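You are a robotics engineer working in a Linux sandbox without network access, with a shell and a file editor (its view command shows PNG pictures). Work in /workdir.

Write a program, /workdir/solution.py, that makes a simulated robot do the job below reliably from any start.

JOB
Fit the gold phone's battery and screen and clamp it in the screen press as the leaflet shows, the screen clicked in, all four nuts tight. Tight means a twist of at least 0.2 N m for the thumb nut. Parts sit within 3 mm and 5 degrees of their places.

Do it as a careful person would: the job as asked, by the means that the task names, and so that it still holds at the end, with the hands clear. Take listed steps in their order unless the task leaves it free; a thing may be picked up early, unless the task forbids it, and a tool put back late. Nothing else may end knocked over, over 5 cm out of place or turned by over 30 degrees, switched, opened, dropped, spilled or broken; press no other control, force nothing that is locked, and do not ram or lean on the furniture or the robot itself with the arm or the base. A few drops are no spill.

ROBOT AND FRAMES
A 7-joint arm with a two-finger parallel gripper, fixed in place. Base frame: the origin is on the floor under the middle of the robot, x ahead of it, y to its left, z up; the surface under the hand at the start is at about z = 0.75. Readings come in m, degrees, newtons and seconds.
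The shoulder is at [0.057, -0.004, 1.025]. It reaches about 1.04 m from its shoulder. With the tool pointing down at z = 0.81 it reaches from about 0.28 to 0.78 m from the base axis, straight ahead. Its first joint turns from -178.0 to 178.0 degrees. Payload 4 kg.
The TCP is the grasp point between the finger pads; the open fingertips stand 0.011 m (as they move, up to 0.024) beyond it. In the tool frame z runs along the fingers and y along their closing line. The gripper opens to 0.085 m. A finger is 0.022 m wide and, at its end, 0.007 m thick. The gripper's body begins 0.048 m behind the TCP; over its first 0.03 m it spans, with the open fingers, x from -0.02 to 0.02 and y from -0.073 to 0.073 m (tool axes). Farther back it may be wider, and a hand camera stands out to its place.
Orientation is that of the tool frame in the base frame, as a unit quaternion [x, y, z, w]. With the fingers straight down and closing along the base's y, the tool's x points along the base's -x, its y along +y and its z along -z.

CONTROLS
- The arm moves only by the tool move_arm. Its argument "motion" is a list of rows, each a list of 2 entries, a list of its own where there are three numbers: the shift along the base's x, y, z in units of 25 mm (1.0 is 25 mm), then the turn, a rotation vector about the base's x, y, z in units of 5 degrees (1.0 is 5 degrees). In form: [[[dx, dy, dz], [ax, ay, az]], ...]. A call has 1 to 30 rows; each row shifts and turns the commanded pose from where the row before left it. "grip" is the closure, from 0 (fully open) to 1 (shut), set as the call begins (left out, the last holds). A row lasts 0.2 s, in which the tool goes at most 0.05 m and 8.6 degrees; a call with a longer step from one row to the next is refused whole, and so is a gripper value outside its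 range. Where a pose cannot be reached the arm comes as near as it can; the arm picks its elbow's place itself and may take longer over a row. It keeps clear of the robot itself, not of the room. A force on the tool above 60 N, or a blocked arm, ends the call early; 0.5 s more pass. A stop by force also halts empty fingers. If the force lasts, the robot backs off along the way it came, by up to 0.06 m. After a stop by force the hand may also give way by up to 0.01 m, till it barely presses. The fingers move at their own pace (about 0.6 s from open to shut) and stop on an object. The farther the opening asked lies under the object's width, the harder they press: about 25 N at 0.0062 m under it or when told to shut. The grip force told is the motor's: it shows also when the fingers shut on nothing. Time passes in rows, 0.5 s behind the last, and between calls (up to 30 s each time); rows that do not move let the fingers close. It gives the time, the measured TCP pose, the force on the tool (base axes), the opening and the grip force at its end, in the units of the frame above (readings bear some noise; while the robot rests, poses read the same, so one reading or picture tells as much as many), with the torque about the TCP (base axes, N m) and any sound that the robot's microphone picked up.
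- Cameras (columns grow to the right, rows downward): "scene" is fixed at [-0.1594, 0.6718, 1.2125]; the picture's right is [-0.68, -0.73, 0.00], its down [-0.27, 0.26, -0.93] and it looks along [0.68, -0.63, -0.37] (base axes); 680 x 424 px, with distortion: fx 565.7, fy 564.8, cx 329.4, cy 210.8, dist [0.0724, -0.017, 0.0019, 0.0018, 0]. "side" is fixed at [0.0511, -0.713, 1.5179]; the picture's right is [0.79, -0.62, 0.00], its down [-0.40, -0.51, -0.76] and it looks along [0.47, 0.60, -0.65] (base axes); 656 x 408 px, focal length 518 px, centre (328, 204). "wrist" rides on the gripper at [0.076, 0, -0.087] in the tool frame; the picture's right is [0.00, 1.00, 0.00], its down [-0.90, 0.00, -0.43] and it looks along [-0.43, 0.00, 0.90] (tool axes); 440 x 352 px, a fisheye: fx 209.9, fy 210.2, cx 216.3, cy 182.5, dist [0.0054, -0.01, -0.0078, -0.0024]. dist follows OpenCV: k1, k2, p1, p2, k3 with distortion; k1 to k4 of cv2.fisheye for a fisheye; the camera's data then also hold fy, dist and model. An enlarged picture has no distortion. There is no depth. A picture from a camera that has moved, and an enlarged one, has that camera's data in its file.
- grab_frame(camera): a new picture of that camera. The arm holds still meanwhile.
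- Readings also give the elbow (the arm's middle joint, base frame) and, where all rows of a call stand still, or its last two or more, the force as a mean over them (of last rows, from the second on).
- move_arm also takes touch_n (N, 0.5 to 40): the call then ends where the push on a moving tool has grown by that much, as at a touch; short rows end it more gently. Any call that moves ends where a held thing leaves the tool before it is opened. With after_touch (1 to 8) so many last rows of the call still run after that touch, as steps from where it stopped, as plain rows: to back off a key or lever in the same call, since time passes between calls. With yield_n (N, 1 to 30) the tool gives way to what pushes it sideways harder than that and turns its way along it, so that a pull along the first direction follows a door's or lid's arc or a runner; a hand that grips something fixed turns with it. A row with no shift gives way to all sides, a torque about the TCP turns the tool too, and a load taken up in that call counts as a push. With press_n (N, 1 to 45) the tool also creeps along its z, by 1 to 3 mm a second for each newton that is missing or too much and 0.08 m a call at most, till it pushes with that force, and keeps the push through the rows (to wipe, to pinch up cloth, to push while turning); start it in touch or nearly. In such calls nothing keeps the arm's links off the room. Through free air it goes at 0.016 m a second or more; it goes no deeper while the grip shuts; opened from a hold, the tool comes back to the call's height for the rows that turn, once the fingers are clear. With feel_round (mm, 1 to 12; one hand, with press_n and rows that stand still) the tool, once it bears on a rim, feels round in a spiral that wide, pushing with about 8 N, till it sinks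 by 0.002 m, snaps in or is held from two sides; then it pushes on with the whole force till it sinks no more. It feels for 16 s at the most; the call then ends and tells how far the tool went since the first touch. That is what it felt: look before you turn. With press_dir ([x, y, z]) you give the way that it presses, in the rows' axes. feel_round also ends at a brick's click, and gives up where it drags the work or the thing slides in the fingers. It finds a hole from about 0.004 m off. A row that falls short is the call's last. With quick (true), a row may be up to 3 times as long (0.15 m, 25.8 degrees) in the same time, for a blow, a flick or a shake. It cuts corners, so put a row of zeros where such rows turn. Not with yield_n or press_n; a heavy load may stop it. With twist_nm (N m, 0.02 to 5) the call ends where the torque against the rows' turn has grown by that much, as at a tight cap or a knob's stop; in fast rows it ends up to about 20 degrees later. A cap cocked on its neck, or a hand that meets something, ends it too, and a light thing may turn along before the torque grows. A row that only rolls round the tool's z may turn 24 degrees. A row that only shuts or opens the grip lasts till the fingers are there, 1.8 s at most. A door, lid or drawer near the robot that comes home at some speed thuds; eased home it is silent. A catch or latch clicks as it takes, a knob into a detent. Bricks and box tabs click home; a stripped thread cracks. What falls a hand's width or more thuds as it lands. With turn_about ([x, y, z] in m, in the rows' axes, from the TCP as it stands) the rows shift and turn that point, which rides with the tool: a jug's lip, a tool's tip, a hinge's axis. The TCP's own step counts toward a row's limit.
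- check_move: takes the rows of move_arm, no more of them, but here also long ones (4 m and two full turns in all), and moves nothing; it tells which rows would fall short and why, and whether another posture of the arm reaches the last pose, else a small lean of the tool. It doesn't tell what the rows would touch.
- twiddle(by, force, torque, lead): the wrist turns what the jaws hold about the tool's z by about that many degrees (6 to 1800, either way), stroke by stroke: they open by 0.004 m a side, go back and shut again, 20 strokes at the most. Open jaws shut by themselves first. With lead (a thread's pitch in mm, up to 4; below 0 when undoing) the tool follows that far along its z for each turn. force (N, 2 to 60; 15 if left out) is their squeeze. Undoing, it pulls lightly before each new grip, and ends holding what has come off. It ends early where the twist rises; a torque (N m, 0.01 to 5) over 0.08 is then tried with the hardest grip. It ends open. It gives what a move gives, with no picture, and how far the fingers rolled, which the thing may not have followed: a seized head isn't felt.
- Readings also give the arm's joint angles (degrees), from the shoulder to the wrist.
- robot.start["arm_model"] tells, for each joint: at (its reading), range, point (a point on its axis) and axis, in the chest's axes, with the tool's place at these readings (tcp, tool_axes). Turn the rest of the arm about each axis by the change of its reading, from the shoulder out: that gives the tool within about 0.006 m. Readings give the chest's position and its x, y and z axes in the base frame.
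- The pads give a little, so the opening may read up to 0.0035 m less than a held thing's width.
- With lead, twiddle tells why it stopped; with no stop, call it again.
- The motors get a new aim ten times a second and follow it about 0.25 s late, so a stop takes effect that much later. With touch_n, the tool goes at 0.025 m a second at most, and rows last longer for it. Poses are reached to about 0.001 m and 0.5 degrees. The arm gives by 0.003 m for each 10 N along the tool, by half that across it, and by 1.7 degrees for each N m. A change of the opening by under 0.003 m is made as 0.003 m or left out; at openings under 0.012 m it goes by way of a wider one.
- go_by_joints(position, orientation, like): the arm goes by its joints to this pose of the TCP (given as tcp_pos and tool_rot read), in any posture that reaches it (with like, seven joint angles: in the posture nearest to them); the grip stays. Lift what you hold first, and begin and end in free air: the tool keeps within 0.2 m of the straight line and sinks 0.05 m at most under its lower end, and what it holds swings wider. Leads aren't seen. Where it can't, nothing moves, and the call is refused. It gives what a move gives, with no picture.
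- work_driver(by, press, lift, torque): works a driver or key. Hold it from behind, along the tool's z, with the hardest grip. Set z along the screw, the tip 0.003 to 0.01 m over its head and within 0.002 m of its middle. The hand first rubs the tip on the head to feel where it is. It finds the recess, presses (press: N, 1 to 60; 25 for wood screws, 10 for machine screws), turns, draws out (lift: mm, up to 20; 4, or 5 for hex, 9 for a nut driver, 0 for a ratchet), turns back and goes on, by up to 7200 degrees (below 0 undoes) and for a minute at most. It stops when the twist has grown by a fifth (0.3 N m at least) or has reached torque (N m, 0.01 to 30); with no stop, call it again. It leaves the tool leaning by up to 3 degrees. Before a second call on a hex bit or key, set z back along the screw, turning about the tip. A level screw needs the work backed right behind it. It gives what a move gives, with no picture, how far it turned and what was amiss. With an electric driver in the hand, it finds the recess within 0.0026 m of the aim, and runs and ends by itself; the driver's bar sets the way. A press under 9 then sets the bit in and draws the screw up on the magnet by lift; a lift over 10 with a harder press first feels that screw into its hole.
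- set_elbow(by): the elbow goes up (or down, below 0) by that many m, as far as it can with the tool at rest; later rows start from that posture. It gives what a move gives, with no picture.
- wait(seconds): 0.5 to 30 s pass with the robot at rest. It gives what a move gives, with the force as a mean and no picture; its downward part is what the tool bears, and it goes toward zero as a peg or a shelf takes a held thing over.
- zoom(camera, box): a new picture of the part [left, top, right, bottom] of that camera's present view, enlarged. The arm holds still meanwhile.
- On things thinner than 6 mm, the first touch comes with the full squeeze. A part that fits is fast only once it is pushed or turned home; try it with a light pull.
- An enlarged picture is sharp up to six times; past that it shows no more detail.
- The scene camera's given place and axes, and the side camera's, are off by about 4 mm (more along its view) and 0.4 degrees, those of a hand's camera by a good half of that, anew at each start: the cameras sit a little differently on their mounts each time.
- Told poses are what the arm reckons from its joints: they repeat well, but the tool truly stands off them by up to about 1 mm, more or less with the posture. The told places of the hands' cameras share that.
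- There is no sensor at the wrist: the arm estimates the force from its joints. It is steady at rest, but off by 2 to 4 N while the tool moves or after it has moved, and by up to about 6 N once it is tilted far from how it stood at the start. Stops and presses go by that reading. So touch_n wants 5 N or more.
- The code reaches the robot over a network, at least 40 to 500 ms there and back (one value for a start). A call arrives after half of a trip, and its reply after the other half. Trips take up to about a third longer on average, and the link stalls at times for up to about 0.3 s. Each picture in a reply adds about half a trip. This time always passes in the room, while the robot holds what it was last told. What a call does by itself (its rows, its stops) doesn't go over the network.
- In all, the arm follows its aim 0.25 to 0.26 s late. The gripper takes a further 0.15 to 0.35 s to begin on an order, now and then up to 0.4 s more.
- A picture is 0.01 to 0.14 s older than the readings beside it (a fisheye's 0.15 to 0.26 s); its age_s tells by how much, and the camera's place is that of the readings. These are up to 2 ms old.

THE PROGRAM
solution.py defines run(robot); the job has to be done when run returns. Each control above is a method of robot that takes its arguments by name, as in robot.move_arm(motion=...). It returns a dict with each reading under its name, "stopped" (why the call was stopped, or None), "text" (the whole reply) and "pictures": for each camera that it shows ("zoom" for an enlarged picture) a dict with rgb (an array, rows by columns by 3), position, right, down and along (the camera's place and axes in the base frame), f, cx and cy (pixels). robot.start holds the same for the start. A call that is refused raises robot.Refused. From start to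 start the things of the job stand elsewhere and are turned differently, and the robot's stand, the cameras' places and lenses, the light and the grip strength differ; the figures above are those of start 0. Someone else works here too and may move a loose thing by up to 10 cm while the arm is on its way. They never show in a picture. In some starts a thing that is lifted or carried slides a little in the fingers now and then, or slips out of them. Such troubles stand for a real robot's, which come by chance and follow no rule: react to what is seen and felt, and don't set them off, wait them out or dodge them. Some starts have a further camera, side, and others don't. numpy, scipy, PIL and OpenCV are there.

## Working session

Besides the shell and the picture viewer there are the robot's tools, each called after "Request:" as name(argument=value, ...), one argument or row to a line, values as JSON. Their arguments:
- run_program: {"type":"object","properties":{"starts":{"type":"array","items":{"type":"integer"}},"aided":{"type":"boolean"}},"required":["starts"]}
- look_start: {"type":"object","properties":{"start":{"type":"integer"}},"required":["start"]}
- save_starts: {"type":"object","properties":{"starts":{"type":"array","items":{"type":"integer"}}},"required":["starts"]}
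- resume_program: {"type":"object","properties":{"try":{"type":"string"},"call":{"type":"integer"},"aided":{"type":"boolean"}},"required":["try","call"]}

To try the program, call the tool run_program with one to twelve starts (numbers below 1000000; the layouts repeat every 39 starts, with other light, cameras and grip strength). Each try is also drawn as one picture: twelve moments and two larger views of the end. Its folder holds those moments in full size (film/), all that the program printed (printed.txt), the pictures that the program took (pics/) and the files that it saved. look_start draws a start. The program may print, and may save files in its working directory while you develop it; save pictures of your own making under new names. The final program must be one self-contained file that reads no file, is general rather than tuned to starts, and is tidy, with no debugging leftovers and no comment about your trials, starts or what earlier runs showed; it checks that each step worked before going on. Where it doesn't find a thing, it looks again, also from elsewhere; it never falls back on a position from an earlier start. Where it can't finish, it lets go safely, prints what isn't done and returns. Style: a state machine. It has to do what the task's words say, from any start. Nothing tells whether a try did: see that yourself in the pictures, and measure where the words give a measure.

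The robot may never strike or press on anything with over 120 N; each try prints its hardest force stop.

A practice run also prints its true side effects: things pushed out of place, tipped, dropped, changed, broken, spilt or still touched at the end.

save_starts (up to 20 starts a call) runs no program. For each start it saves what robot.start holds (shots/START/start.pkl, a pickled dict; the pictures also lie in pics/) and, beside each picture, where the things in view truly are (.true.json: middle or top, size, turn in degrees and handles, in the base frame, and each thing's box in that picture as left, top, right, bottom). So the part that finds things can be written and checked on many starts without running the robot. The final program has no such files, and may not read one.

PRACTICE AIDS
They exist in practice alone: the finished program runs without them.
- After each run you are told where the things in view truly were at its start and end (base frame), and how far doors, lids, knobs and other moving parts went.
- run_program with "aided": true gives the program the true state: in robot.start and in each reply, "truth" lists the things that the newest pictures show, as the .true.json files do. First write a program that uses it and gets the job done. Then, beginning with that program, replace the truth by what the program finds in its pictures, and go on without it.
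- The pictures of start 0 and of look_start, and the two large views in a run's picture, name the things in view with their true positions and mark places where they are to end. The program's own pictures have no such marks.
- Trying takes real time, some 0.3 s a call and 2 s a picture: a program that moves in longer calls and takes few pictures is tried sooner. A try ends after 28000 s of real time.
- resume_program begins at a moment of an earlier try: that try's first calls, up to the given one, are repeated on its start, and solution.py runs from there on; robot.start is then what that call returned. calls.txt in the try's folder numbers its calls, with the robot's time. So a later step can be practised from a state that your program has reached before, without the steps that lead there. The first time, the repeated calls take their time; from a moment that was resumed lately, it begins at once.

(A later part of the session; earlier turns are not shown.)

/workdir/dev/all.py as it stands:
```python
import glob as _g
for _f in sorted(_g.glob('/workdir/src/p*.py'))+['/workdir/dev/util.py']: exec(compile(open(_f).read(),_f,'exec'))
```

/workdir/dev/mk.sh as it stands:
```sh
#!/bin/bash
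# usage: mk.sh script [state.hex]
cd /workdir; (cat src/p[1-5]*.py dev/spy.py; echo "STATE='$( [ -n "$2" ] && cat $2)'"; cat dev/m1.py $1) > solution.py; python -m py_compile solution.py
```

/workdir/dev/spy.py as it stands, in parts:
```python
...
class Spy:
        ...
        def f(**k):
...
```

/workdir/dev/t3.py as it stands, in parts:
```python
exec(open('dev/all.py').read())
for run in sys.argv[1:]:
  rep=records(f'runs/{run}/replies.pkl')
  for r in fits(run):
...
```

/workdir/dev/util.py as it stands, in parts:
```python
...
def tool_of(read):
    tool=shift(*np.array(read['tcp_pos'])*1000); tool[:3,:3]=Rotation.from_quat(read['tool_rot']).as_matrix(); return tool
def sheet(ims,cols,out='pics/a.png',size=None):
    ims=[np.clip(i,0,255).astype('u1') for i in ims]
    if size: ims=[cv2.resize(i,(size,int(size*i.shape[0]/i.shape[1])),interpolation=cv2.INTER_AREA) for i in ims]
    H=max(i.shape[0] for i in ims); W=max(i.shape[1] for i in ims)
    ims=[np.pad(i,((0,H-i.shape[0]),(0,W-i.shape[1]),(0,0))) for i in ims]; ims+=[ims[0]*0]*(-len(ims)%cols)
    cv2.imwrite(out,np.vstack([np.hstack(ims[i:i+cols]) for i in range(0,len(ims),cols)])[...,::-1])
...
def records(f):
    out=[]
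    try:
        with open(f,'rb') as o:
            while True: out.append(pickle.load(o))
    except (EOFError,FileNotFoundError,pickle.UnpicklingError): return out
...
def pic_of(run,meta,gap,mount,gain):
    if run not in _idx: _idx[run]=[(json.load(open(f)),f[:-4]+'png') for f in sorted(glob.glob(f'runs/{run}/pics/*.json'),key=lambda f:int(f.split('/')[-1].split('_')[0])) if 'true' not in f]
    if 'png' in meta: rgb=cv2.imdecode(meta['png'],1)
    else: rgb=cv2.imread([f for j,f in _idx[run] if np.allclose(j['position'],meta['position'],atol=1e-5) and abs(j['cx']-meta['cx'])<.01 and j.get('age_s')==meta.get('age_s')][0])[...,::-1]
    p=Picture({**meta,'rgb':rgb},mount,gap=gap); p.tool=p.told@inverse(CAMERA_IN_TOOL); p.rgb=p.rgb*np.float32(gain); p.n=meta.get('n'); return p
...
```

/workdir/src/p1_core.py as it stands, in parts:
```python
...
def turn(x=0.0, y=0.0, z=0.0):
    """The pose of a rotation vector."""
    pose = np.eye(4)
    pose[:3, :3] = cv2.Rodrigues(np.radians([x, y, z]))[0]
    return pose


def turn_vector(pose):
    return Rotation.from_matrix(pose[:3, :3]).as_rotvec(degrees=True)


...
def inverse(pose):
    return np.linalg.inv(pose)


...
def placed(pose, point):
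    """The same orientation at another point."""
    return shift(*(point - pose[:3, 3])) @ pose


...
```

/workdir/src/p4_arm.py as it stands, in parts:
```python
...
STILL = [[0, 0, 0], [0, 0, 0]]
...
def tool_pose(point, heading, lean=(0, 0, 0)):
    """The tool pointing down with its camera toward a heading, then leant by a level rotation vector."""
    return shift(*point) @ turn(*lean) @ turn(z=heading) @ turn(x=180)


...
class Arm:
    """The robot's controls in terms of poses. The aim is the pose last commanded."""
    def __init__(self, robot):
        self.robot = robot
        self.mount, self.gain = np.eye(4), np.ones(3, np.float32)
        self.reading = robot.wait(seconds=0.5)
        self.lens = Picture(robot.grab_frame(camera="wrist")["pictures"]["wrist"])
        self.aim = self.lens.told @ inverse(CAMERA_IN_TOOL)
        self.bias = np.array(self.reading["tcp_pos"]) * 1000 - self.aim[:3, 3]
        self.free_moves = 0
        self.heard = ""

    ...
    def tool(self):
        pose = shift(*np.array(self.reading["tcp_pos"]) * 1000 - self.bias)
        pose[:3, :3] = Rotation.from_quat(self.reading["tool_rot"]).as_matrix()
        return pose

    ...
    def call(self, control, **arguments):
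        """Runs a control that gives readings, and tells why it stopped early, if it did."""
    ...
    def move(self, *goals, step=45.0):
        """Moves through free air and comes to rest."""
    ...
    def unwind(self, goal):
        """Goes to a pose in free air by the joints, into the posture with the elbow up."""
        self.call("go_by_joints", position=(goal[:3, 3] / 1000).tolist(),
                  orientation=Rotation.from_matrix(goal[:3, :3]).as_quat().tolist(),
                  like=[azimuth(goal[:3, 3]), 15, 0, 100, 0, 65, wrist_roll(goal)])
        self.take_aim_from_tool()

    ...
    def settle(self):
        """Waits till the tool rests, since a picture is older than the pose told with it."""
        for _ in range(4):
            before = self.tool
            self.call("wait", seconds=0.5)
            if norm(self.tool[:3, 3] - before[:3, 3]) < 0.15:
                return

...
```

```bash
cd /workdir && grep -E "^#(30[5-9]|31[0-8]|35[0-9]|36[0-3]) " runs/011_start0/log.txt | grep -v zoom | cut -c1-150; cat > dev/zs.py <<'EOF'
# usage: zs.py run cols size n...
exec(open('dev/all.py').read())
run=sys.argv[1]; rep=records(f'runs/{run}/replies.pkl'); ims=[]
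by={p['n']:p for _,_,r in rep for p in r['pictures'].values()}
for a in sys.argv[4:]:
    lo,hi=(a.split('-')*2)[:2]
    for n in range(int(lo),int(hi)+1):
        if n in by:
            im=np.clip(pic_of(run,by[n],0,np.eye(4),1).rgb,0,255); im=(255*(im/255)**.8).astype('u1').copy(); cv2.putText(im,str(n),(4,18),0,.6,(255,255,0),2); ims.append(im)
sheet(ims,int(sys.argv[2]),size=int(sys.argv[3]))
EOF
grep -E "camera=scene" runs/011_start0/log.txt | cut -d' ' -f1,2 | paste -s; rm -f pics/a.png; python dev/zs.py 011_start0 4 440 92-94 138-141 311-316 324 352-363
```

```text
#306 move_arm motion=2 t613.3 (27.6 47.3 80.1|0.2 -0.1 -90.2) F[-1.6, 0.1, 0.4] Tz-0.3 g26.0/24.2 q3=6 q7=4  
#307 wait seconds=0.5 t614.4 (27.6 47.2 80.4|0.2 -0.1 -90.2) F[-1.6, 0.1, 0.4] Tz-0.3 g26.0/25.1 q3=6 q7=4  
#308 wait seconds=0.5 t615.5 (27.5 47.3 80.3|0.2 -0.1 -90.2) F[-1.6, 0.1, 0.4] Tz-0.3 g26.0/25.3 q3=6 q7=4  
#309 wait seconds=0.5 t616.6 (27.6 47.2 80.3|0.2 -0.1 -90.2) F[-1.6, 0.1, 0.4] Tz-0.3 g26.0/25.0 q3=6 q7=4  
#310 move_arm motion=11 touch_n=6 t618.5 (27.6 46.9 74.2|0.1 -0.1 -90.2) F[0.4, -0.6, -1.6] Tz-0.26 g24.9/24.5 q3=6 q7=4 STOP:stopped in row 6: TOUCH 
#311 wait seconds=0.5 t619.6 (27.6 46.9 74.2|0.0 -0.1 -90.2) F[0.6, -0.4, -2.5] Tz-0.23 g24.9/25.0 q3=6 q7=4  
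#313 wait seconds=0.5 t620.8 (27.6 46.9 74.2|0.0 -0.1 -90.2) F[0.6, -0.3, -2.5] Tz-0.25 g24.9/24.9 q3=6 q7=4  
#315 move_arm motion=5 press_n=12 feel_round=2 t638.2 (27.6 47.0 73.7|0.0 -0.6 -91.0) F[1.6, -1.2, 8.0] Tz-0.28 g24.9/25.0 q3=6 q7=3  ['the tool went 
#317 twiddle by=720 lead=1.0 torque=0.3 force=20 t687.6 (28.1 48.0 72.1|0.1 0.5 89.9) F[-1.5, -0.3, -0.9] Tz-0.35 g38.1/0.1 q3=50 q7=-145  ['fingers r
#351 move_arm motion=2 t912.0 (26.9 -49.3 81.8|0.1 0.3 -89.7) F[-1.6, -0.1, -0.2] Tz-0.2 g26.0/25.1 q3=-4 q7=-2  
#352 wait seconds=0.5 t913.1 (27.0 -49.3 82.2|0.1 0.2 -89.7) F[-1.6, 0.0, -0.2] Tz-0.19 g26.0/25.1 q3=-4 q7=-2  
#353 wait seconds=0.5 t914.2 (27.0 -49.3 82.1|0.1 0.2 -89.7) F[-1.6, 0.0, -0.2] Tz-0.21 g26.0/25.6 q3=-4 q7=-2  
#354 move_arm motion=11 touch_n=6 t915.8 (27.6 -49.1 81.2|0.0 0.0 -89.7) F[-1.5, 0.7, 0.5] Tz-0.24 g26.0/24.5 q3=-4 q7=-2 STOP:stopped in row 5: TOUCH
#355 wait seconds=0.5 t916.9 (27.5 -49.3 81.3|0.0 0.0 -89.7) F[-1.4, 0.7, 0.4] Tz-0.26 g26.0/25.4 q3=-4 q7=-2  
#356 wait seconds=0.5 t918.0 (27.4 -49.3 81.4|0.0 0.0 -89.7) F[-1.3, 0.7, 0.5] Tz-0.23 g26.0/25.1 q3=-4 q7=-2  
#358 wait seconds=0.5 t919.2 (27.4 -49.3 81.4|0.0 0.0 -89.7) F[-1.3, 0.7, 0.6] Tz-0.24 g26.0/25.0 q3=-4 q7=-2  
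#360 move_arm motion=5 press_n=12 feel_round=2 t936.6 (28.1 -48.2 77.9|0.0 0.0 -90.4) F[-2.5, -2.3, 8.8] Tz-0.27 g26.0/25.4 q3=-3 q7=-2  ['the tool we
#362 twiddle by=720 lead=1.0 torque=0.3 force=20 t959.2 (30.6 -56.0 74.7|-0.4 0.4 -99.8) F[-1.6, -1.5, -0.3] Tz-0.29 g0.0/20.2 q3=0 q7=-10 STOP:the gr
#91 grab_frame	#92 zoom	#138 zoom	#272 zoom	#276 zoom	#312 zoom	#316 zoom	#318 zoom	#320 zoom	#322 zoom	#324 zoom	#357 zoom	#361 zoom	#363 zoom
```

View /workdir/pics/a.png

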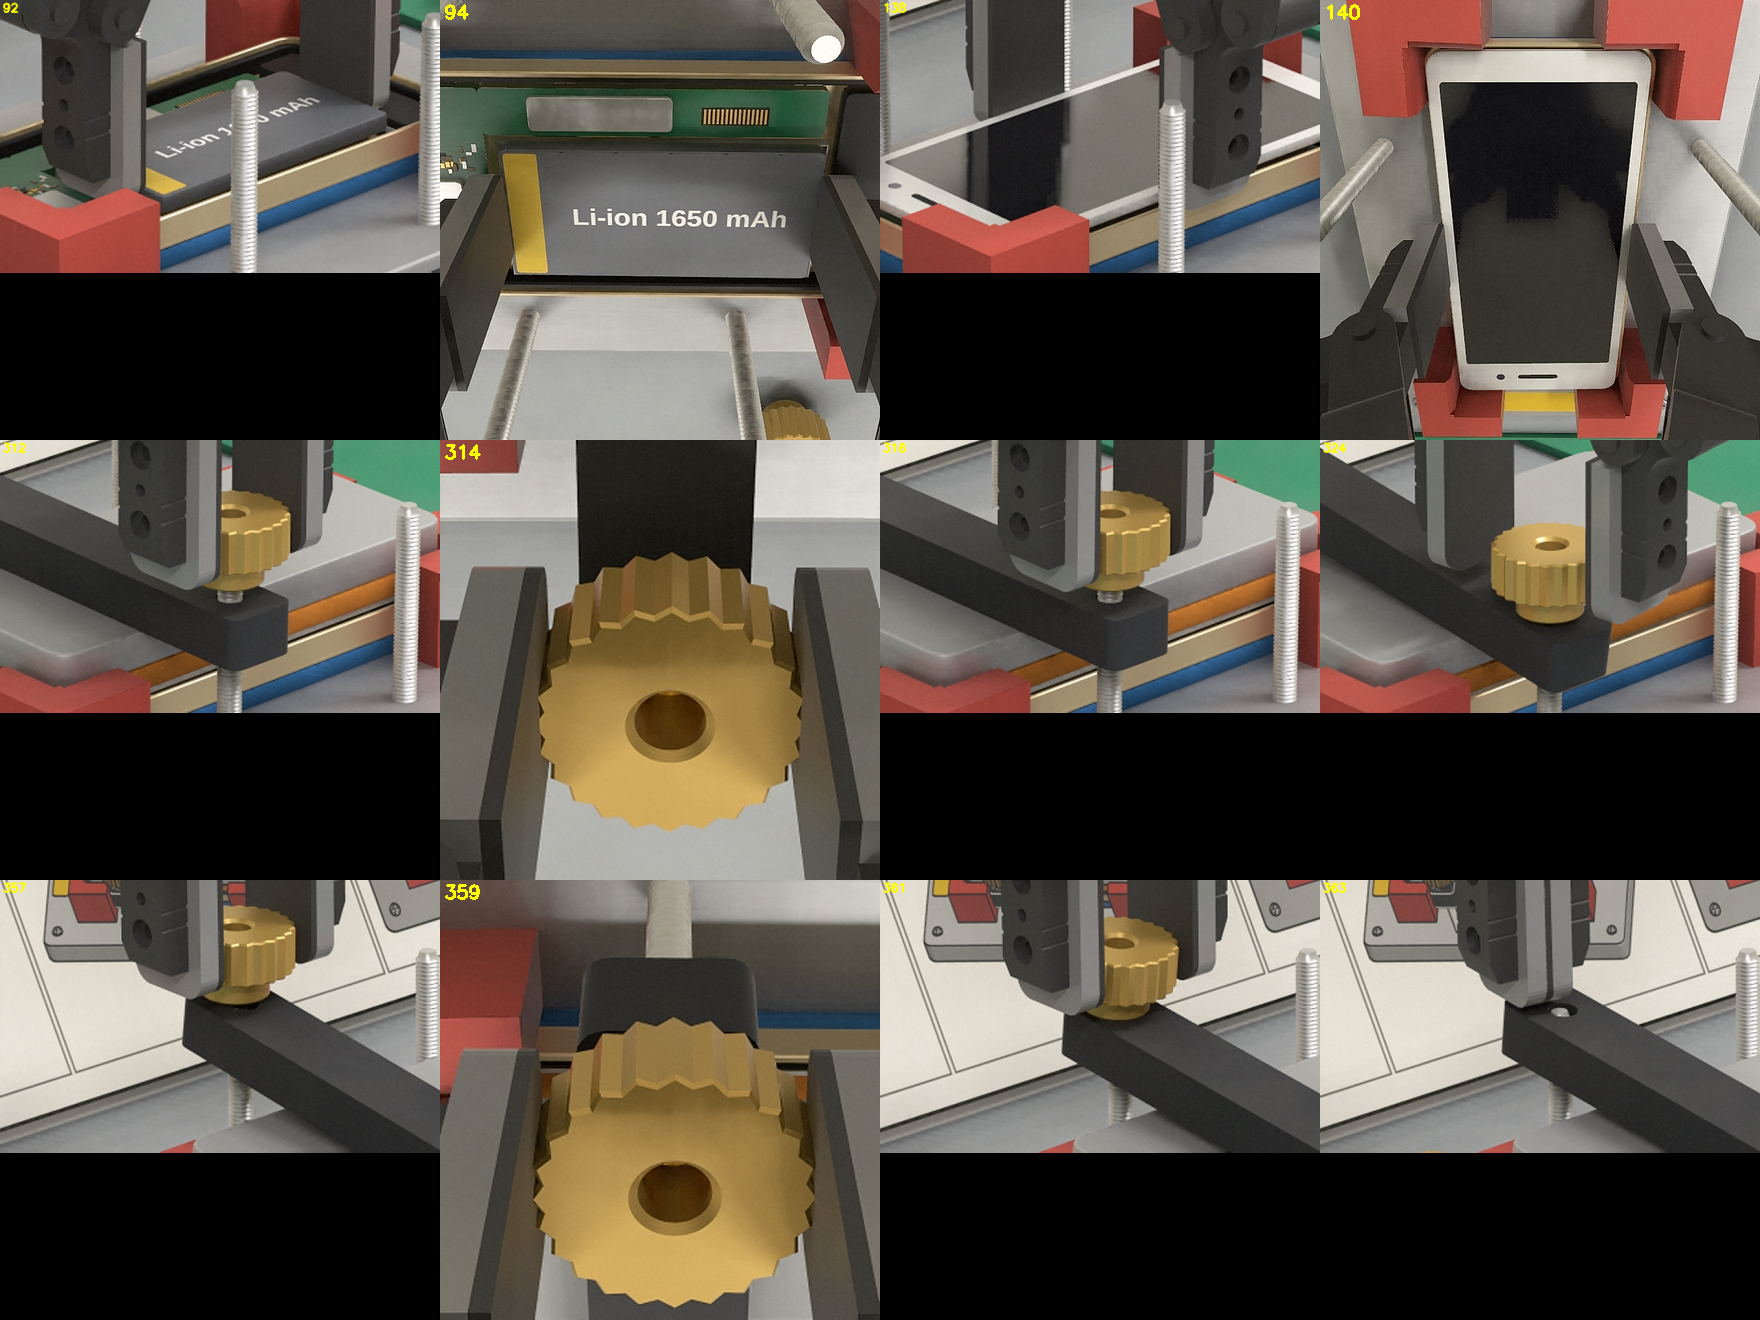

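```bash
cd /workdir
cat > dev/t4.py <<'EOF'
exec(open('dev/all.py').read())
import matplotlib; matplotlib.use('Agg'); import matplotlib.pyplot as plt
EOF
python dev/t4.py 2>&1 | tail -1
cat > dev/t4.py <<'EOF'
exec(open('dev/all.py').read())
rep=records('runs/011_start0/replies.pkl'); cmd=None; out=[]
for i,(n,k,r) in enumerate(rep[:140]):
    if 'tcp_pos' not in r: continue
    t=tool_of(r)
    if cmd is None or r['stopped'] or 'press_n' in k or n not in('move_arm','wait'): cmd=t.copy(); print('sync',i+1); continue
    for a,b in k.get('motion',[]): cmd=placed(turn(*np.multiply(b,5))@cmd,cmd[:3,3]+np.multiply(a,25))
    print(i+1,n[:4],np.sum([a for a,b in k.get('motion',[STILL])],0).round(1)*25,(t-cmd)[:3,3].round(1),turn_vector(t@inverse(cmd)).round(1))
EOF
python dev/t4.py | sed -n 18,75p; grep step runs/003_start0/printed.txt | cut -c1-70 | head -34
```

```text
ModuleNotFoundError: No module named 'matplotlib'
22 wait [0 0 0] [ 0.3 -0.7 -0.7] [ 0.1 -0.2 -0.3]
sync 23
24 wait [0 0 0] [0. 0. 0.] [ 0. -0. -0.]
25 move [0 0 0] [0.1 0.  0.1] [ 0.1 -0.1 -0. ]
26 move [ 0.  0. 60.] [-0.2 -0.4  0.1] [ 0.1 -0.1 -0. ]
27 move [0 0 0] [-0.1 -0.3 -0. ] [ 0.1 -0.1  0.3]
28 move [-0. -5. -0.] [-0.1  0.   0.5] [ 0.2 -0.1  0.5]
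29 wait [0 0 0] [-0.1  0.1  0.4] [ 0.2 -0.1  0.5]
31 move [-10.  -97.5  -0. ] [-0.6 -0.5 -0.2] [-0.1  0.1  0.1]
32 wait [0 0 0] [-0.6 -0.2 -0.2] [-0.1  0.1  0.2]
33 wait [0 0 0] [-0.6 -0.2 -0.2] [-0.1  0.1  0.2]
35 move [0 0 0] [-0.6 -0.2 -0.2] [-0.1  0.1  0.2]
36 move [ 17.5 307.5  -2.5] [-0.6  0.4  0.4] [-0.1 -0.1  0.2]
37 wait [0 0 0] [-0.6  0.1  0.7] [-0.1 -0.1  0.1]
38 wait [0 0 0] [-0.6 -0.   0.6] [ 0.  -0.1  0.1]
40 move [-42.5 -27.5  -0. ] [-0.8 -0.7  0.5] [0.3 0.1 0.4]
41 wait [0 0 0] [-0.8 -0.8  0.1] [0.2 0.2 0.4]
42 wait [0 0 0] [-0.7 -0.7  0.2] [0.2 0.2 0.4]
43 wait [0 0 0] [-0.8 -0.7  0.2] [0.2 0.2 0.4]
45 move [0 0 0] [-0.8 -0.7  0.2] [0.2 0.2 0.4]
46 move [ 45.   32.5 -20. ] [-1.5 -1.2 -0.6] [-0.1  0.1  0.5]
47 move [  0.    0.  -42.5] [-1.4 -1.2 -0.1] [-0.1  0.1  0.4]
48 move [0 0 0] [-1.3 -1.2  0.3] [-0.2  0.   0.4]
49 move [ 0.  0. 45.] [-1.9 -1.2 -0.2] [-0.2  0.   0.4]
50 move [ -10.  -210.    17.5] [-2.  -1.  -0.2] [-0.3  0.   0.1]
51 wait [0 0 0] [-2.  -0.7 -0.3] [-0.3  0.   0.1]
52 wait [0 0 0] [-1.9 -0.7 -0.3] [-0.3  0.   0.1]
54 move [  0.   -0.  -32.5] [-1.4 -0.9 -0.3] [-0.2  0.1  0.1]
55 wait [0 0 0] [-1.2 -0.9  0. ] [-0.3  0.   0.1]
56 wait [0 0 0] [-1.3 -0.9 -0.1] [-0.3  0.   0.1]
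sync 57
58 wait [0 0 0] [ 0.1 -0.1  0. ] [ 0. -0. -0.]
59 move [0 0 0] [ 0.1 -0.1  0.1] [ 0. -0. -0.]
60 move [ 0.  0. 60.] [ 0.   0.  -0.1] [ 0.1 -0.1  0. ]
61 move [0 0 0] [ 0.   0.  -0.3] [-0.  0.  0.]
62 move [-0. -5.  0.] [-0.2 -0.2 -0.7] [-0.1 -0.1  0. ]
63 wait [0 0 0] [-0.2  0.  -0.7] [-0.1 -0.1  0. ]
64 wait [0 0 0] [-0.2  0.  -0.7] [-0.1 -0.1  0. ]
66 move [ -7.5 -97.5   0. ] [ 0.5 -0.3 -0.1] [ 0.1 -0.4  0.2]
67 wait [0 0 0] [ 0.5 -0.3 -0.1] [ 0.1 -0.4  0.3]
69 move [0 0 0] [ 0.5 -0.3 -0.1] [ 0.1 -0.4  0.3]
70 move [ 95.  302.5 -25. ] [ 0.6  0.4 -0. ] [ 0.1 -0.1  0.1]
71 wait [0 0 0] [ 0.6 -0.1 -0. ] [ 0.1 -0.1 -0. ]
72 wait [0 0 0] [ 0.6 -0.1 -0. ] [ 0.1 -0.1 -0. ]
74 move [-32.5 -80.   -0. ] [ 0.2 -1.  -0.2] [ 0.4 -0.3  0.2]
75 wait [0 0 0] [ 0.2 -0.7 -0.3] [ 0.4 -0.3  0. ]
76 wait [0 0 0] [ 0.2 -0.7 -0.3] [ 0.4 -0.3  0. ]
78 move [0 0 0] [ 0.2 -0.7 -0.3] [ 0.4 -0.3  0. ]
79 move [40. 90. -5.] [-0.6  0.1 -0.9] [ 0.1 -0.2  0.3]
80 move [  0.   -0.  -42.5] [-0.1  0.1 -0.8] [ 0.1 -0.2  0.5]
81 move [0 0 0] [-0.1  0.3 -0.6] [ 0.1 -0.2  0.5]
82 move [ 0.  0. 45.] [-0.3 -0.  -0.9] [ 0.1 -0.2  0.5]
83 move [-100.  -217.5   17.5] [ 0.4 -0.1 -1.4] [-0.  -0.1  0.2]
84 wait [0 0 0] [ 0.3 -0.1 -1.5] [-0.  -0.1  0.1]
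86 move [  0.    0.  -32.5] [ 0.  -0.  -1.1] [-0.  -0.   0.1]
87 wait [0 0 0] [ 0.2 -0.  -0.7] [-0.  -0.   0.1]
88 wait [0 0 0] [ 0.2 -0.  -0.8] [-0.  -0.   0.1]
sync 89
```

```bash
cd /workdir && grep -h step runs/00[34]_start0/printed.txt | cut -c1-66 | head -22; cat dev/e4.py; cat runs/006_start0/printed.txt | cut -c1-100 | head -30
```

```text
step0+1 11.6 [0.5495, -0.0001, 0.9207] [ 2.3000e-01 -1.2000e-01 -1
step0+1 12.4 [0.5495, -0.0001, 0.9207] [ 2.3000e-01 -1.2000e-01 -1
step0+1 13.2 [0.55, -0.0009, 0.9205] [ 2.3000e-01 -1.2000e-01 -1.7
step0+1 14.0 [0.55, -0.0008, 0.9204] [ 2.3000e-01 -1.2000e-01 -1.7
step0+1 14.8 [0.5508, 0.0001, 0.9206] [ 2.3000e-01 -1.2000e-01 -1.
step0-1 15.6 [0.5508, -0.0, 0.9206] [ 2.3000e-01 -1.2000e-01 -1.79
step0-1 16.4 [0.5502, -0.001, 0.9205] [ 2.3000e-01 -1.1000e-01 -1.
step0-1 17.2 [0.5501, -0.0009, 0.9206] [ 2.3000e-01 -1.2000e-01 -1
step0-1 18.0 [0.5494, -0.0002, 0.9206] [ 2.3000e-01 -1.2000e-01 -1
step0-1 18.9 [0.5494, -0.0002, 0.9206] [ 2.3000e-01 -1.2000e-01 -1
step0-1 19.6 [0.5494, -0.0002, 0.9205] [ 2.3000e-01 -1.2000e-01 -1
step1+1 20.4 [0.5494, -0.0002, 0.9205] [ 2.3000e-01 -1.2000e-01 -1
step1+1 21.3 [0.5489, 0.0008, 0.9208] [ 2.3000e-01 -1.2000e-01 -1.
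step1+1 22.1 [0.5489, 0.0007, 0.9208] [ 2.3000e-01 -1.2000e-01 -1.
step1+1 22.9 [0.5489, 0.0007, 0.9208] [ 2.3000e-01 -1.2000e-01 -1.
step1+1 23.7 [0.5489, 0.0007, 0.9208] [ 2.3000e-01 -1.2000e-01 -1.
step1-1 24.5 [0.5489, 0.0007, 0.9208] [ 2.3000e-01 -1.2000e-01 -1.
step1-1 25.3 [0.5489, 0.0007, 0.9208] [ 2.3000e-01 -1.2000e-01 -1.
step1-1 26.1 [0.5489, 0.0007, 0.9208] [ 2.3000e-01 -1.2000e-01 -1.
step1-1 26.9 [0.5489, 0.0007, 0.9208] [ 2.3000e-01 -1.2000e-01 -1.
step1-1 27.7 [0.5496, -0.0003, 0.9206] [ 2.3000e-01 -1.1000e-01 -1
step1-1 28.5 [0.5487, -0.0008, 0.9206] [ 2.3000e-01 -1.2000e-01 -1
def run(robot):
    a=Arm(robot); Z=[[[0,0,0],[0,0,0]]]; f=open('o.txt','w'); cmd=a.p*1000
    def cam():
        k=robot.zoom(camera='wrist',box=[200,150,240,190])['pictures']['zoom']
        R=np.array([k['right'],k['down'],k['along']]).T@rz(-90)@Rot.from_euler('y',25.5,degrees=True).as_matrix()
        p=k['position']*1000-R@[75.7,0,-87.5]
        print(np.round(cmd,1),np.round(p-cmd,2),np.round(a.p*1000-cmd,1),np.round(Rot.from_matrix(R@DOWN.T).as_euler('xyz',degrees=True),2),a.last['wrist_force'],file=f)
    cam()
    for d,rv in [((100,-50,-130),(0,0,-130)),((0,0,0),0),((.3,0,0),0),((.3,0,0),0),((.3,0,0),0),((-.3,0,0),0),((-.3,0,0),0),((0,.3,0),0),((0,.3,0),0),((0,-.3,0),0),((0,-.3,0),0),((0,0,.3),0),((0,0,-.3),0),((0,0,-20),0),((0,0,-20),0),((0,0,40),0),((0,0,0),(.3,0,0)),((0,0,0),(0,0,.3)),((0,200,0),0),((0,0,-40),0),((0,-400,0),0),((0,0,-20),0)]:
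        a.mv(a.rows(np.array(d)/1000,rv or (0,0,0))+Z*2); cmd=cmd+d; cam()
    f.close()
```

```bash
cd /workdir && cat > dev/m1c.py <<'EOF'
def run(robot):
    robot=Spy(robot); arm=Arm(robot); robot.bias=arm.bias
    which={0.4568:0,0.4222:1,0.3875:2,0.5399:3}[min((0.4568,0.4222,0.3875,0.5399),key=lambda v:abs(v-robot.start['tcp_pos'][0]))]
    arm.unwind(tool_pose((450,0,1060),0)); arm.move(tool_pose((560,-30,900),90)); arm.settle()
    t0=arm.tool; cmd=np.zeros(3); f=open('o.txt','w')
    def mv(*ds,rv=(0,0,0),**k):
        nonlocal cmd
        arm.call('move_arm',motion=[[(np.array(d)/25).tolist(),(np.array(rv)/5).tolist()] for d in ds]+[STILL]*4,**k); cmd=cmd+np.sum(ds,0)
        print(cmd.round(1),(arm.tool[:3,3]-t0[:3,3]-cmd).round(1),arm.reading['joint angles'],file=f)
    if which==0:
        for i in range(6): mv((12.5,0,0)); mv((-12.5,0,0))
        for i in range(5): mv(*[(1.11,1.11,0)]*10); mv((-11.1,-11.1,0))
        for d in [(0,12.5,0),(0,-12.5,0),(0,0,12.5),(0,0,-12.5),(-12.5,0,0)]: mv(d); mv(-np.array(d))
    if which==1:
        for i in range(16): mv((0,0,4),(0,0,0),(0,0.12,-4))
        for i in range(16): mv((0,0,4),(0,0,0),(0.12,0,-4))
    if which==2:
        for i in range(16): mv((0,0.12,0))
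        for i in range(16): mv((0,0.12,0),yield_n=10)
    if which==3:
        for i in range(16): mv((0,0,-0.4))
        for i in range(16): mv((0,0,-0.4),touch_n=8)
    f.close()
EOF
dev/mk.sh dev/m1c.py
```

```text
(no output)
```

Request:
run_program(
  starts=[0,1,2,3],
  aided=true,
)

```text
start 0: the program ran to its end; ended at 75 s after 38 calls; force stops 0; side effects: none; picture: runs/012_start0/film.png
truly, at the start (base frame, m): corner stop middle [0.489, 0.321, 0.765], turned 130.0 degrees; corner stop middle [0.417, -0.015, 0.762], turned 16.0 degrees; corner stop middle [0.683, 0.056, 0.762], turned -142.0 degrees; corner stop middle [0.475, 0.016, 0.762], turned -90.0 degrees; silicone pad middle [0.506, 0.185, 0.763], turned -90.0 degrees; phone body middle [0.594, 0.185, 0.765], turned -90.0 degrees; slim battery middle [0.676, 0.185, 0.763], turned -90.0 degrees; rubber cushion middle [0.522, -0.23, 0.764], turned -90.0 degrees; pressure plate middle [0.61, -0.23, 0.765], turned -90.0 degrees; clamp bar middle [0.406, -0.353, 0.759], turned -134.0 degrees; clamp bar middle [0.712, -0.385, 0.758], turned -129.0 degrees; phone screen middle [0.436, -0.23, 0.762], turned -90.0 degrees; thumb nut middle [0.579, 0.341, 0.758], turned -51.0 degrees; thumb nut middle [0.476, -0.074, 0.758], turned 59.0 degrees; thumb nut middle [0.379, 0.318, 0.758], turned 15.0 degrees; thumb nut middle [0.65, 0.256, 0.761], turned 176.0 degrees
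truly, at the end (base frame, m): corner stop middle [0.489, 0.321, 0.765], turned 130.0 degrees; corner stop middle [0.417, -0.015, 0.762], turned 16.0 degrees; corner stop middle [0.683, 0.056, 0.762], turned -142.0 degrees; corner stop middle [0.475, 0.016, 0.762], turned -90.0 degrees; silicone pad middle [0.506, 0.185, 0.763], turned -90.0 degrees; phone body middle [0.594, 0.185, 0.765], turned -90.0 degrees; slim battery middle [0.676, 0.185, 0.763], turned -90.0 degrees; rubber cushion middle [0.522, -0.23, 0.764], turned -90.0 degrees; pressure plate middle [0.61, -0.23, 0.765], turned -90.0 degrees; clamp bar middle [0.406, -0.353, 0.759], turned -134.0 degrees; clamp bar middle [0.712, -0.385, 0.758], turned -129.0 degrees; phone screen middle [0.436, -0.23, 0.762], turned -90.0 degrees; thumb nut middle [0.579, 0.341, 0.758], turned -51.0 degrees; thumb nut middle [0.476, -0.074, 0.758], turned 59.0 degrees; thumb nut middle [0.379, 0.318, 0.758], turned 15.0 degrees; thumb nut middle [0.65, 0.256, 0.761], turned 176.0 degrees

start 1: the program ran to its end; ended at 90 s after 38 calls; force stops 0; side effects: none; picture: runs/012_start1/film.png
truly, at the start (base frame, m): corner stop middle [0.49, 0.227, 0.765], turned 0.0 degrees; corner stop middle [0.444, 0.02, 0.762], turned -25.0 degrees; corner stop middle [0.621, -0.055, 0.762], turned 43.0 degrees; corner stop middle [0.344, 0.092, 0.765], turned -101.0 degrees; silicone pad middle [0.456, 0.135, 0.763], turned -90.0 degrees; phone body middle [0.544, 0.135, 0.765], turned -90.0 degrees; slim battery middle [0.626, 0.135, 0.763], turned -90.0 degrees; rubber cushion middle [0.472, -0.28, 0.764], turned -90.0 degrees; pressure plate middle [0.56, -0.28, 0.765], turned -90.0 degrees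; clamp bar middle [0.408, -0.078, 0.756], turned 161.0 degrees; clamp bar middle [0.623, -0.401, 0.759], turned -111.0 degrees; phone screen middle [0.386, -0.28, 0.762], turned -90.0 degrees; thumb nut middle [0.575, 0.237, 0.761], turned 114.0 degrees; thumb nut middle [0.347, 0.022, 0.758], turned 164.0 degrees; thumb nut middle [0.615, 0.018, 0.758], turned -150.0 degrees; thumb nut middle [0.539, 0.039, 0.758], turned -171.0 degrees
truly, at the end (base frame, m): corner stop middle [0.49, 0.227, 0.765], turned 0.0 degrees; corner stop middle [0.444, 0.02, 0.762], turned -25.0 degrees; corner stop middle [0.621, -0.055, 0.762], turned 43.0 degrees; corner stop middle [0.344, 0.092, 0.765], turned -101.0 degrees; silicone pad middle [0.456, 0.135, 0.763], turned -90.0 degrees; phone body middle [0.544, 0.135, 0.765], turned -90.0 degrees; slim battery middle [0.626, 0.135, 0.763], turned -90.0 degrees; rubber cushion middle [0.472, -0.28, 0.764], turned -90.0 degrees; pressure plate middle [0.56, -0.28, 0.765], turned -90.0 degrees; clamp bar middle [0.408, -0.078, 0.756], turned 161.0 degrees; clamp bar middle [0.623, -0.401, 0.759], turned -111.0 degrees; phone screen middle [0.386, -0.28, 0.762], turned -90.0 degrees; thumb nut middle [0.575, 0.237, 0.761], turned 114.0 degrees; thumb nut middle [0.347, 0.022, 0.758], turned 164.0 degrees; thumb nut middle [0.615, 0.018, 0.758], turned -150.0 degrees; thumb nut middle [0.539, 0.039, 0.758], turned -171.0 degrees

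start 2: the program ran to its end; ended at 67 s after 38 calls; force stops 0; side effects: none; picture: runs/012_start2/film.png
truly, at the start (base frame, m): corner stop middle [0.467, -0.119, 0.762], turned 97.0 degrees; corner stop middle [0.548, -0.096, 0.762], turned 33.0 degrees; corner stop middle [0.433, 0.116, 0.762], turned -1.0 degrees; corner stop middle [0.5, -0.247, 0.762], turned -114.0 degrees; silicone pad middle [0.556, 0.035, 0.763], turned -90.0 degrees; phone body middle [0.644, 0.035, 0.765], turned -90.0 degrees; slim battery middle [0.726, 0.035, 0.763], turned -90.0 degrees; rubber cushion middle [0.556, -0.371, 0.764], turned -87.0 degrees; pressure plate middle [0.644, -0.366, 0.765], turned -87.0 degrees; clamp bar middle [0.702, -0.501, 0.759], turned -49.0 degrees; clamp bar middle [0.708, -0.338, 0.759], turned 12.0 degrees; phone screen middle [0.47, -0.375, 0.762], turned -87.0 degrees; thumb nut middle [0.421, 0.04, 0.758], turned 151.0 degrees; thumb nut middle [0.428, 0.171, 0.758], turned -39.0 degrees; thumb nut middle [0.8, 0.111, 0.758], turned -74.0 degrees; thumb nut middle [0.554, 0.182, 0.76], turned 118.0 degrees
truly, at the end (base frame, m): corner stop middle [0.467, -0.119, 0.762], turned 97.0 degrees; corner stop middle [0.548, -0.096, 0.762], turned 33.0 degrees; corner stop middle [0.433, 0.116, 0.762], turned -1.0 degrees; corner stop middle [0.5, -0.247, 0.762], turned -114.0 degrees; silicone pad middle [0.556, 0.035, 0.763], turned -90.0 degrees; phone body middle [0.644, 0.035, 0.765], turned -90.0 degrees; slim battery middle [0.726, 0.035, 0.763], turned -90.0 degrees; rubber cushion middle [0.556, -0.371, 0.764], turned -87.0 degrees; pressure plate middle [0.644, -0.366, 0.765], turned -87.0 degrees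; clamp bar middle [0.702, -0.501, 0.759], turned -49.0 degrees; clamp bar middle [0.708, -0.338, 0.759], turned 12.0 degrees; phone screen middle [0.47, -0.375, 0.762], turned -87.0 degrees; thumb nut middle [0.421, 0.04, 0.758], turned 151.0 degrees; thumb nut middle [0.428, 0.171, 0.758], turned -39.0 degrees; thumb nut middle [0.8, 0.111, 0.758], turned -74.0 degrees; thumb nut middle [0.554, 0.182, 0.76], turned 118.0 degrees

start 3: the program ran to its end; ended at 68 s after 38 calls; force stops 0; side effects: none; picture: runs/012_start3/film.png
truly, at the start (base frame, m): corner stop middle [0.437, -0.146, 0.762], turned -137.0 degrees; corner stop middle [0.393, -0.024, 0.765], turned 11.0 degrees; corner stop middle [0.477, -0.21, 0.762], turned -59.0 degrees; corner stop middle [0.401, -0.236, 0.762], turned -89.0 degrees; silicone pad middle [0.495, 0.039, 0.763], turned -89.0 degrees; phone body middle [0.583, 0.04, 0.765], turned -89.0 degrees; slim battery middle [0.665, 0.041, 0.763], turned -89.0 degrees; rubber cushion middle [0.522, -0.38, 0.764], turned -90.0 degrees; pressure plate middle [0.61, -0.38, 0.765], turned -90.0 degrees; clamp bar middle [0.489, -0.538, 0.758], turned 165.0 degrees; clamp bar middle [0.685, -0.526, 0.759], turned -142.0 degrees; phone screen middle [0.436, -0.38, 0.762], turned -90.0 degrees; thumb nut middle [0.688, -0.106, 0.758], turned -4.0 degrees; thumb nut middle [0.415, -0.073, 0.758], turned 74.0 degrees; thumb nut middle [0.682, 0.175, 0.761], turned -72.0 degrees; thumb nut middle [0.578, -0.062, 0.758], turned 0.0 degrees
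truly, at the end (base frame, m): corner stop middle [0.437, -0.146, 0.762], turned -137.0 degrees; corner stop middle [0.393, -0.024, 0.765], turned 11.0 degrees; corner stop middle [0.477, -0.21, 0.762], turned -59.0 degrees; corner stop middle [0.401, -0.236, 0.762], turned -89.0 degrees; silicone pad middle [0.495, 0.039, 0.763], turned -89.0 degrees; phone body middle [0.583, 0.04, 0.765], turned -89.0 degrees; slim battery middle [0.665, 0.041, 0.763], turned -89.0 degrees; rubber cushion middle [0.522, -0.38, 0.764], turned -90.0 degrees; pressure plate middle [0.61, -0.38, 0.765], turned -90.0 degrees; clamp bar middle [0.489, -0.538, 0.758], turned 165.0 degrees; clamp bar middle [0.685, -0.526, 0.759], turned -142.0 degrees; phone screen middle [0.436, -0.38, 0.762], turned -90.0 degrees; thumb nut middle [0.688, -0.106, 0.758], turned -4.0 degrees; thumb nut middle [0.415, -0.073, 0.758], turned 74.0 degrees; thumb nut middle [0.682, 0.175, 0.761], turned -72.0 degrees; thumb nut middle [0.578, -0.062, 0.758], turned 0.0 degrees
```

```bash
cd /workdir; for s in 0 2; do echo $s; cat runs/012_start$s/o.txt | tr -s ' ' | tr -d ','; done;  for s in 1 3; do echo $s; cat runs/012_start$s/o.txt | tr -s ' ' | cut -d']' -f2 | paste -s; done
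```

```text
0
[12.5 0. 0. ] [-1. -0.5 0.4] [-13.7 36.4 -16.9 85.0 11.5 60.3 84.1]
[0. 0. 0.] [-0.1 -0.3 0.4] [-14.1 35.0 -17.1 87.5 11.3 59.1 84.0]
[12.5 0. 0. ] [-0.1 0.1 0.3] [-13.6 36.5 -17.0 84.9 11.5 60.4 84.0]
[0. 0. 0.] [0. 0. 0.7] [-14.2 35.0 -17.2 87.6 11.4 59.1 84.0]
[12.5 0. 0. ] [-0.4 -0.3 0. ] [-13.7 36.4 -17.0 85.0 11.5 60.3 84.0]
[0. 0. 0.] [-0.7 -0.4 0.3] [-14.2 35.0 -17.2 87.7 11.4 59.1 84.0]
[12.5 0. 0. ] [-0.5 -0.3 0.5] [-13.8 36.4 -17.0 84.9 11.6 60.4 84.0]
[0. 0. 0.] [ 0. -0.4 0. ] [-14.3 35.1 -17.2 87.6 11.4 59.1 84.0]
[12.5 0. 0. ] [-0.2 -0.2 0.6] [-13.8 36.5 -17.1 84.9 11.6 60.4 84.0]
[0. 0. 0.] [-0.2 0.2 0. ] [-14.2 35.1 -17.3 87.7 11.5 59.0 83.9]
[12.5 0. 0. ] [-0.6 -0.3 0.3] [-13.8 36.4 -17.1 85.0 11.6 60.3 84.0]
[0. 0. 0.] [-0.1 -0.1 0.2] [-14.3 35.1 -17.3 87.6 11.5 59.1 83.9]
[11.1 11.1 0. ] [-0.5 -0.1 0. ] [-12.7 36.2 -17.2 85.4 11.6 60.1 82.7]
[0. 0. 0.] [-0.7 -0.2 0.2] [-14.3 35.0 -17.4 87.8 11.5 59.0 83.9]
[11.1 11.1 0. ] [-1.3 -0.8 0. ] [-12.8 36.2 -17.3 85.5 11.7 60.1 82.7]
[0. 0. 0.] [-0.5 -0.2 0.4] [-14.3 35.0 -17.4 87.7 11.5 59.1 83.9]
[11.1 11.1 0. ] [-0.9 -0.5 0.4] [-12.8 36.2 -17.3 85.5 11.7 60.1 82.7]
[0. 0. 0.] [-0.4 -0.2 0.1] [-14.4 35.0 -17.4 87.7 11.6 59.0 83.8]
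[11.1 11.1 0. ] [-1. -0.3 0. ] [-12.8 36.2 -17.3 85.5 11.7 60.1 82.6]
[0. 0. 0.] [-1.5 -0.9 0.4] [-14.5 34.9 -17.5 87.9 11.6 59.0 83.9]
[11.1 11.1 0. ] [-0.8 -0.6 0.1] [-12.8 36.3 -17.4 85.4 11.8 60.1 82.6]
[0. 0. 0.] [-0.9 -0.6 0.3] [-14.5 35.0 -17.5 87.7 11.6 59.0 83.8]
[ 0. 12.5 0. ] [-1.4 -0.7 0. ] [-13.1 34.9 -17.6 87.9 11.7 59.0 82.4]
[0. 0. 0.] [-1.4 -0.6 0.4] [-14.5 34.9 -17.6 87.9 11.6 59.0 83.8]
[ 0. -12.5 0. ] [-0.8 -1. 0.7] [-15.9 35.1 -17.6 87.6 11.7 59.2 85.3]
[0. 0. 0.] [-0.8 -1.1 0.4] [-14.6 35.0 -17.6 87.8 11.7 59.1 83.9]
[ 0. 0. 12.5] [-0.9 -0.3 0.6] [-14.6 34.2 -17.9 86.7 11.4 61.0 84.0]
[0. 0. 0.] [-1.5 -1. 0.3] [-14.6 35.0 -17.7 87.9 11.7 59.0 83.8]
[ 0. 0. -12.5] [-1.1 -1.1 0.3] [-14.5 35.9 -17.4 88.8 12.1 57.2 83.5]
[0. 0. 0.] [-1.1 -1.2 0.5] [-14.9 35.1 -17.8 87.5 11.5 59.3 84.1]
[-12.5 0. 0. ] [-0.5 -0.9 0. ] [-15.3 33.8 -18.0 90.1 11.4 58.1 84.0]
[0. 0. 0.] [-1.3 -1.3 0.2] [-14.9 35.1 -17.9 87.6 11.5 59.3 84.1]
2
[0. 0.1 0. ] [ 0.1 -0.1 0. ] [-13.8 35.2 -16.2 87.4 10.6 59.1 84.9]
[0. 0.2 0. ] [ 0.1 -0.2 0. ] [-13.8 35.2 -16.2 87.4 10.6 59.1 84.9]
[0. 0.4 0. ] [ 0.1 -0.4 0. ] [-13.8 35.2 -16.2 87.4 10.6 59.1 84.9]
[0. 0.5 0. ] [ 0.1 -0.5 0. ] [-13.8 35.2 -16.2 87.4 10.6 59.1 84.9]
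[0. 0.6 0. ] [ 0.1 -0.6 0.1] [-13.8 35.2 -16.2 87.4 10.6 59.1 84.9]
[0. 0.7 0. ] [0.7 0.5 0.1] [-13.7 35.2 -16.2 87.3 10.6 59.1 84.8]
[0. 0.8 0. ] [0.7 0.4 0.2] [-13.7 35.2 -16.2 87.3 10.6 59.1 84.8]
[0. 1. 0.] [0.7 0.2 0.1] [-13.7 35.2 -16.2 87.3 10.6 59.1 84.8]
[0. 1.1 0. ] [0.7 0.1 0.1] [-13.7 35.2 -16.2 87.3 10.6 59.1 84.8]
[0. 1.2 0. ] [ 0.7 -0. 0.2] [-13.7 35.2 -16.2 87.3 10.6 59.1 84.8]
[0. 1.3 0. ] [-0.2 -0. 0.1] [-13.7 35.1 -16.2 87.5 10.6 59.0 84.7]
[0. 1.4 0. ] [-0.2 -0.1 0.1] [-13.7 35.1 -16.2 87.5 10.6 59.0 84.7]
[0. 1.6 0. ] [-0.2 -0.3 0.1] [-13.7 35.1 -16.2 87.5 10.6 59.0 84.7]
[0. 1.7 0. ] [-0.2 -0.4 0.1] [-13.7 35.1 -16.2 87.5 10.6 59.0 84.7]
[0. 1.8 0. ] [-0.2 -0.5 0.1] [-13.7 35.1 -16.2 87.5 10.6 59.0 84.7]
[0. 1.9 0. ] [-0.2 -0.6 0.1] [-13.7 35.1 -16.2 87.5 10.6 59.0 84.7]
[0. 2. 0.] [-0.2 -0.7 0.1] [-13.7 35.1 -16.2 87.5 10.6 59.0 84.7]
[0. 2.2 0. ] [ 0. 0.1 -0.1] [-13.6 35.2 -16.2 87.4 10.6 59.0 84.6]
[0. 2.3 0. ] [0. 0. 0.] [-13.6 35.1 -16.2 87.4 10.6 59.0 84.6]
[0. 2.4 0. ] [ 0.1 -0.1 0. ] [-13.6 35.1 -16.2 87.4 10.6 59.0 84.6]
[0. 2.5 0. ] [ 0. -0.2 0. ] [-13.6 35.1 -16.2 87.4 10.6 59.0 84.6]
[0. 2.6 0. ] [ 0. -0.3 0. ] [-13.6 35.1 -16.2 87.4 10.6 59.0 84.6]
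[0. 2.8 0. ] [ 0.1 -0.5 0. ] [-13.6 35.1 -16.2 87.4 10.6 59.0 84.6]
[0. 2.9 0. ] [ 0. -0.6 0. ] [-13.6 35.1 -16.2 87.4 10.6 59.0 84.6]
[0. 3. 0.] [ 0. -0.7 0. ] [-13.6 35.1 -16.2 87.4 10.6 59.0 84.6]
[0. 3.1 0. ] [ 0.1 -0.8 0. ] [-13.6 35.1 -16.2 87.4 10.6 59.0 84.6]
[0. 3.2 0. ] [ 0.1 -0.9 0. ] [-13.6 35.1 -16.2 87.4 10.6 59.0 84.6]
[0. 3.4 0. ] [ 0. -1.1 0. ] [-13.6 35.1 -16.2 87.4 10.6 59.0 84.6]
[0. 3.5 0. ] [ 0.6 -0.1 0. ] [-13.4 35.2 -16.2 87.3 10.7 59.1 84.5]
[0. 3.6 0. ] [ 0.6 -0.2 0.1] [-13.4 35.2 -16.2 87.3 10.7 59.1 84.5]
[0. 3.7 0. ] [ 0.6 -0.3 0.1] [-13.4 35.2 -16.2 87.3 10.7 59.1 84.5]
[0. 3.8 0. ] [ 0.6 -0.4 0.1] [-13.4 35.2 -16.2 87.3 10.7 59.1 84.5]
1
 [-0.8 0.4 0.1	 [-0.4 0.1 0.5	 [ 0. 0.2 -0.1	 [0. 0.1 0.4	 [ 0. 0.1 -0.1	 [0.1 0.1 0.2	 [ 0. 0.1 -0.1	 [0.1 0. 0.2	 [-0.2 0. 0.2	 [ 0. -0.1 0.4	 [-0.1 -0. 0. 	 [-0.2 -0. -0.2	 [-0.2 -0.1 0.4	 [-0.2 -0.1 0.1	 [-0.2 -0.3 0.7	 [-0.2 -0.3 0.2	 [-0.2 -0.2 0.5	 [-0.4 -0.1 0.4	 [-0.3 0.2 0. 	 [-0.3 0.3 0.2	 [-0.3 0.4 0.5	 [-0.7 0.4 0. 	 [-0.8 0.5 0.4	 [-0.4 0.2 0.1	 [-0.4 -0. 0.4	 [-0.5 0.1 0.1	 [-0.6 0.1 0.2	 [-1. 0.2 0.4	 [-0.7 -0.4 0.5	 [-0.7 -0.2 0.1	 [-0.9 -0.1 0.2	 [-0.9 -0.1 0.5
3
 [0. 0. 0.4	 [-0.3 0. -0.1	 [-0.3 0. 0.3	 [-0.1 0.1 -0.6	 [-0.1 0.1 -0.2	 [-0.1 0.1 0.2	 [-0.4 0.1 0.1	 [-0.4 0.1 0.5	 [-0.2 0.2 -0.2	 [-0.2 0.2 0.2	 [-0.2 0.2 0.6	 [-0.3 0.2 -0.2	 [-0.3 0.2 0.2	 [-0.2 0.1 -0.2	 [-0.2 0.1 0.2	 [-0.2 0.1 0.6	 [-0.3 0.2 -0. 	 [-0.3 0.2 0.4	 [-0.4 0.3 -0.3	 [-0.4 0.3 0.1	 [-0.4 0.3 0.5	 [-0.1 0.1 -0.2	 [-0.1 0.1 0.2	 [-0.1 0. -0.5	 [-0.1 0. -0.1	 [-0.1 0. 0.3	 [-0.2 0.2 -0.2	 [-0.2 0.1 0.2	 [-0.4 0.4 -0.4	 [-0.4 0.4 0. 	 [-0.4 0.4 0.4	 [-0.2 0.2 -0.1
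```

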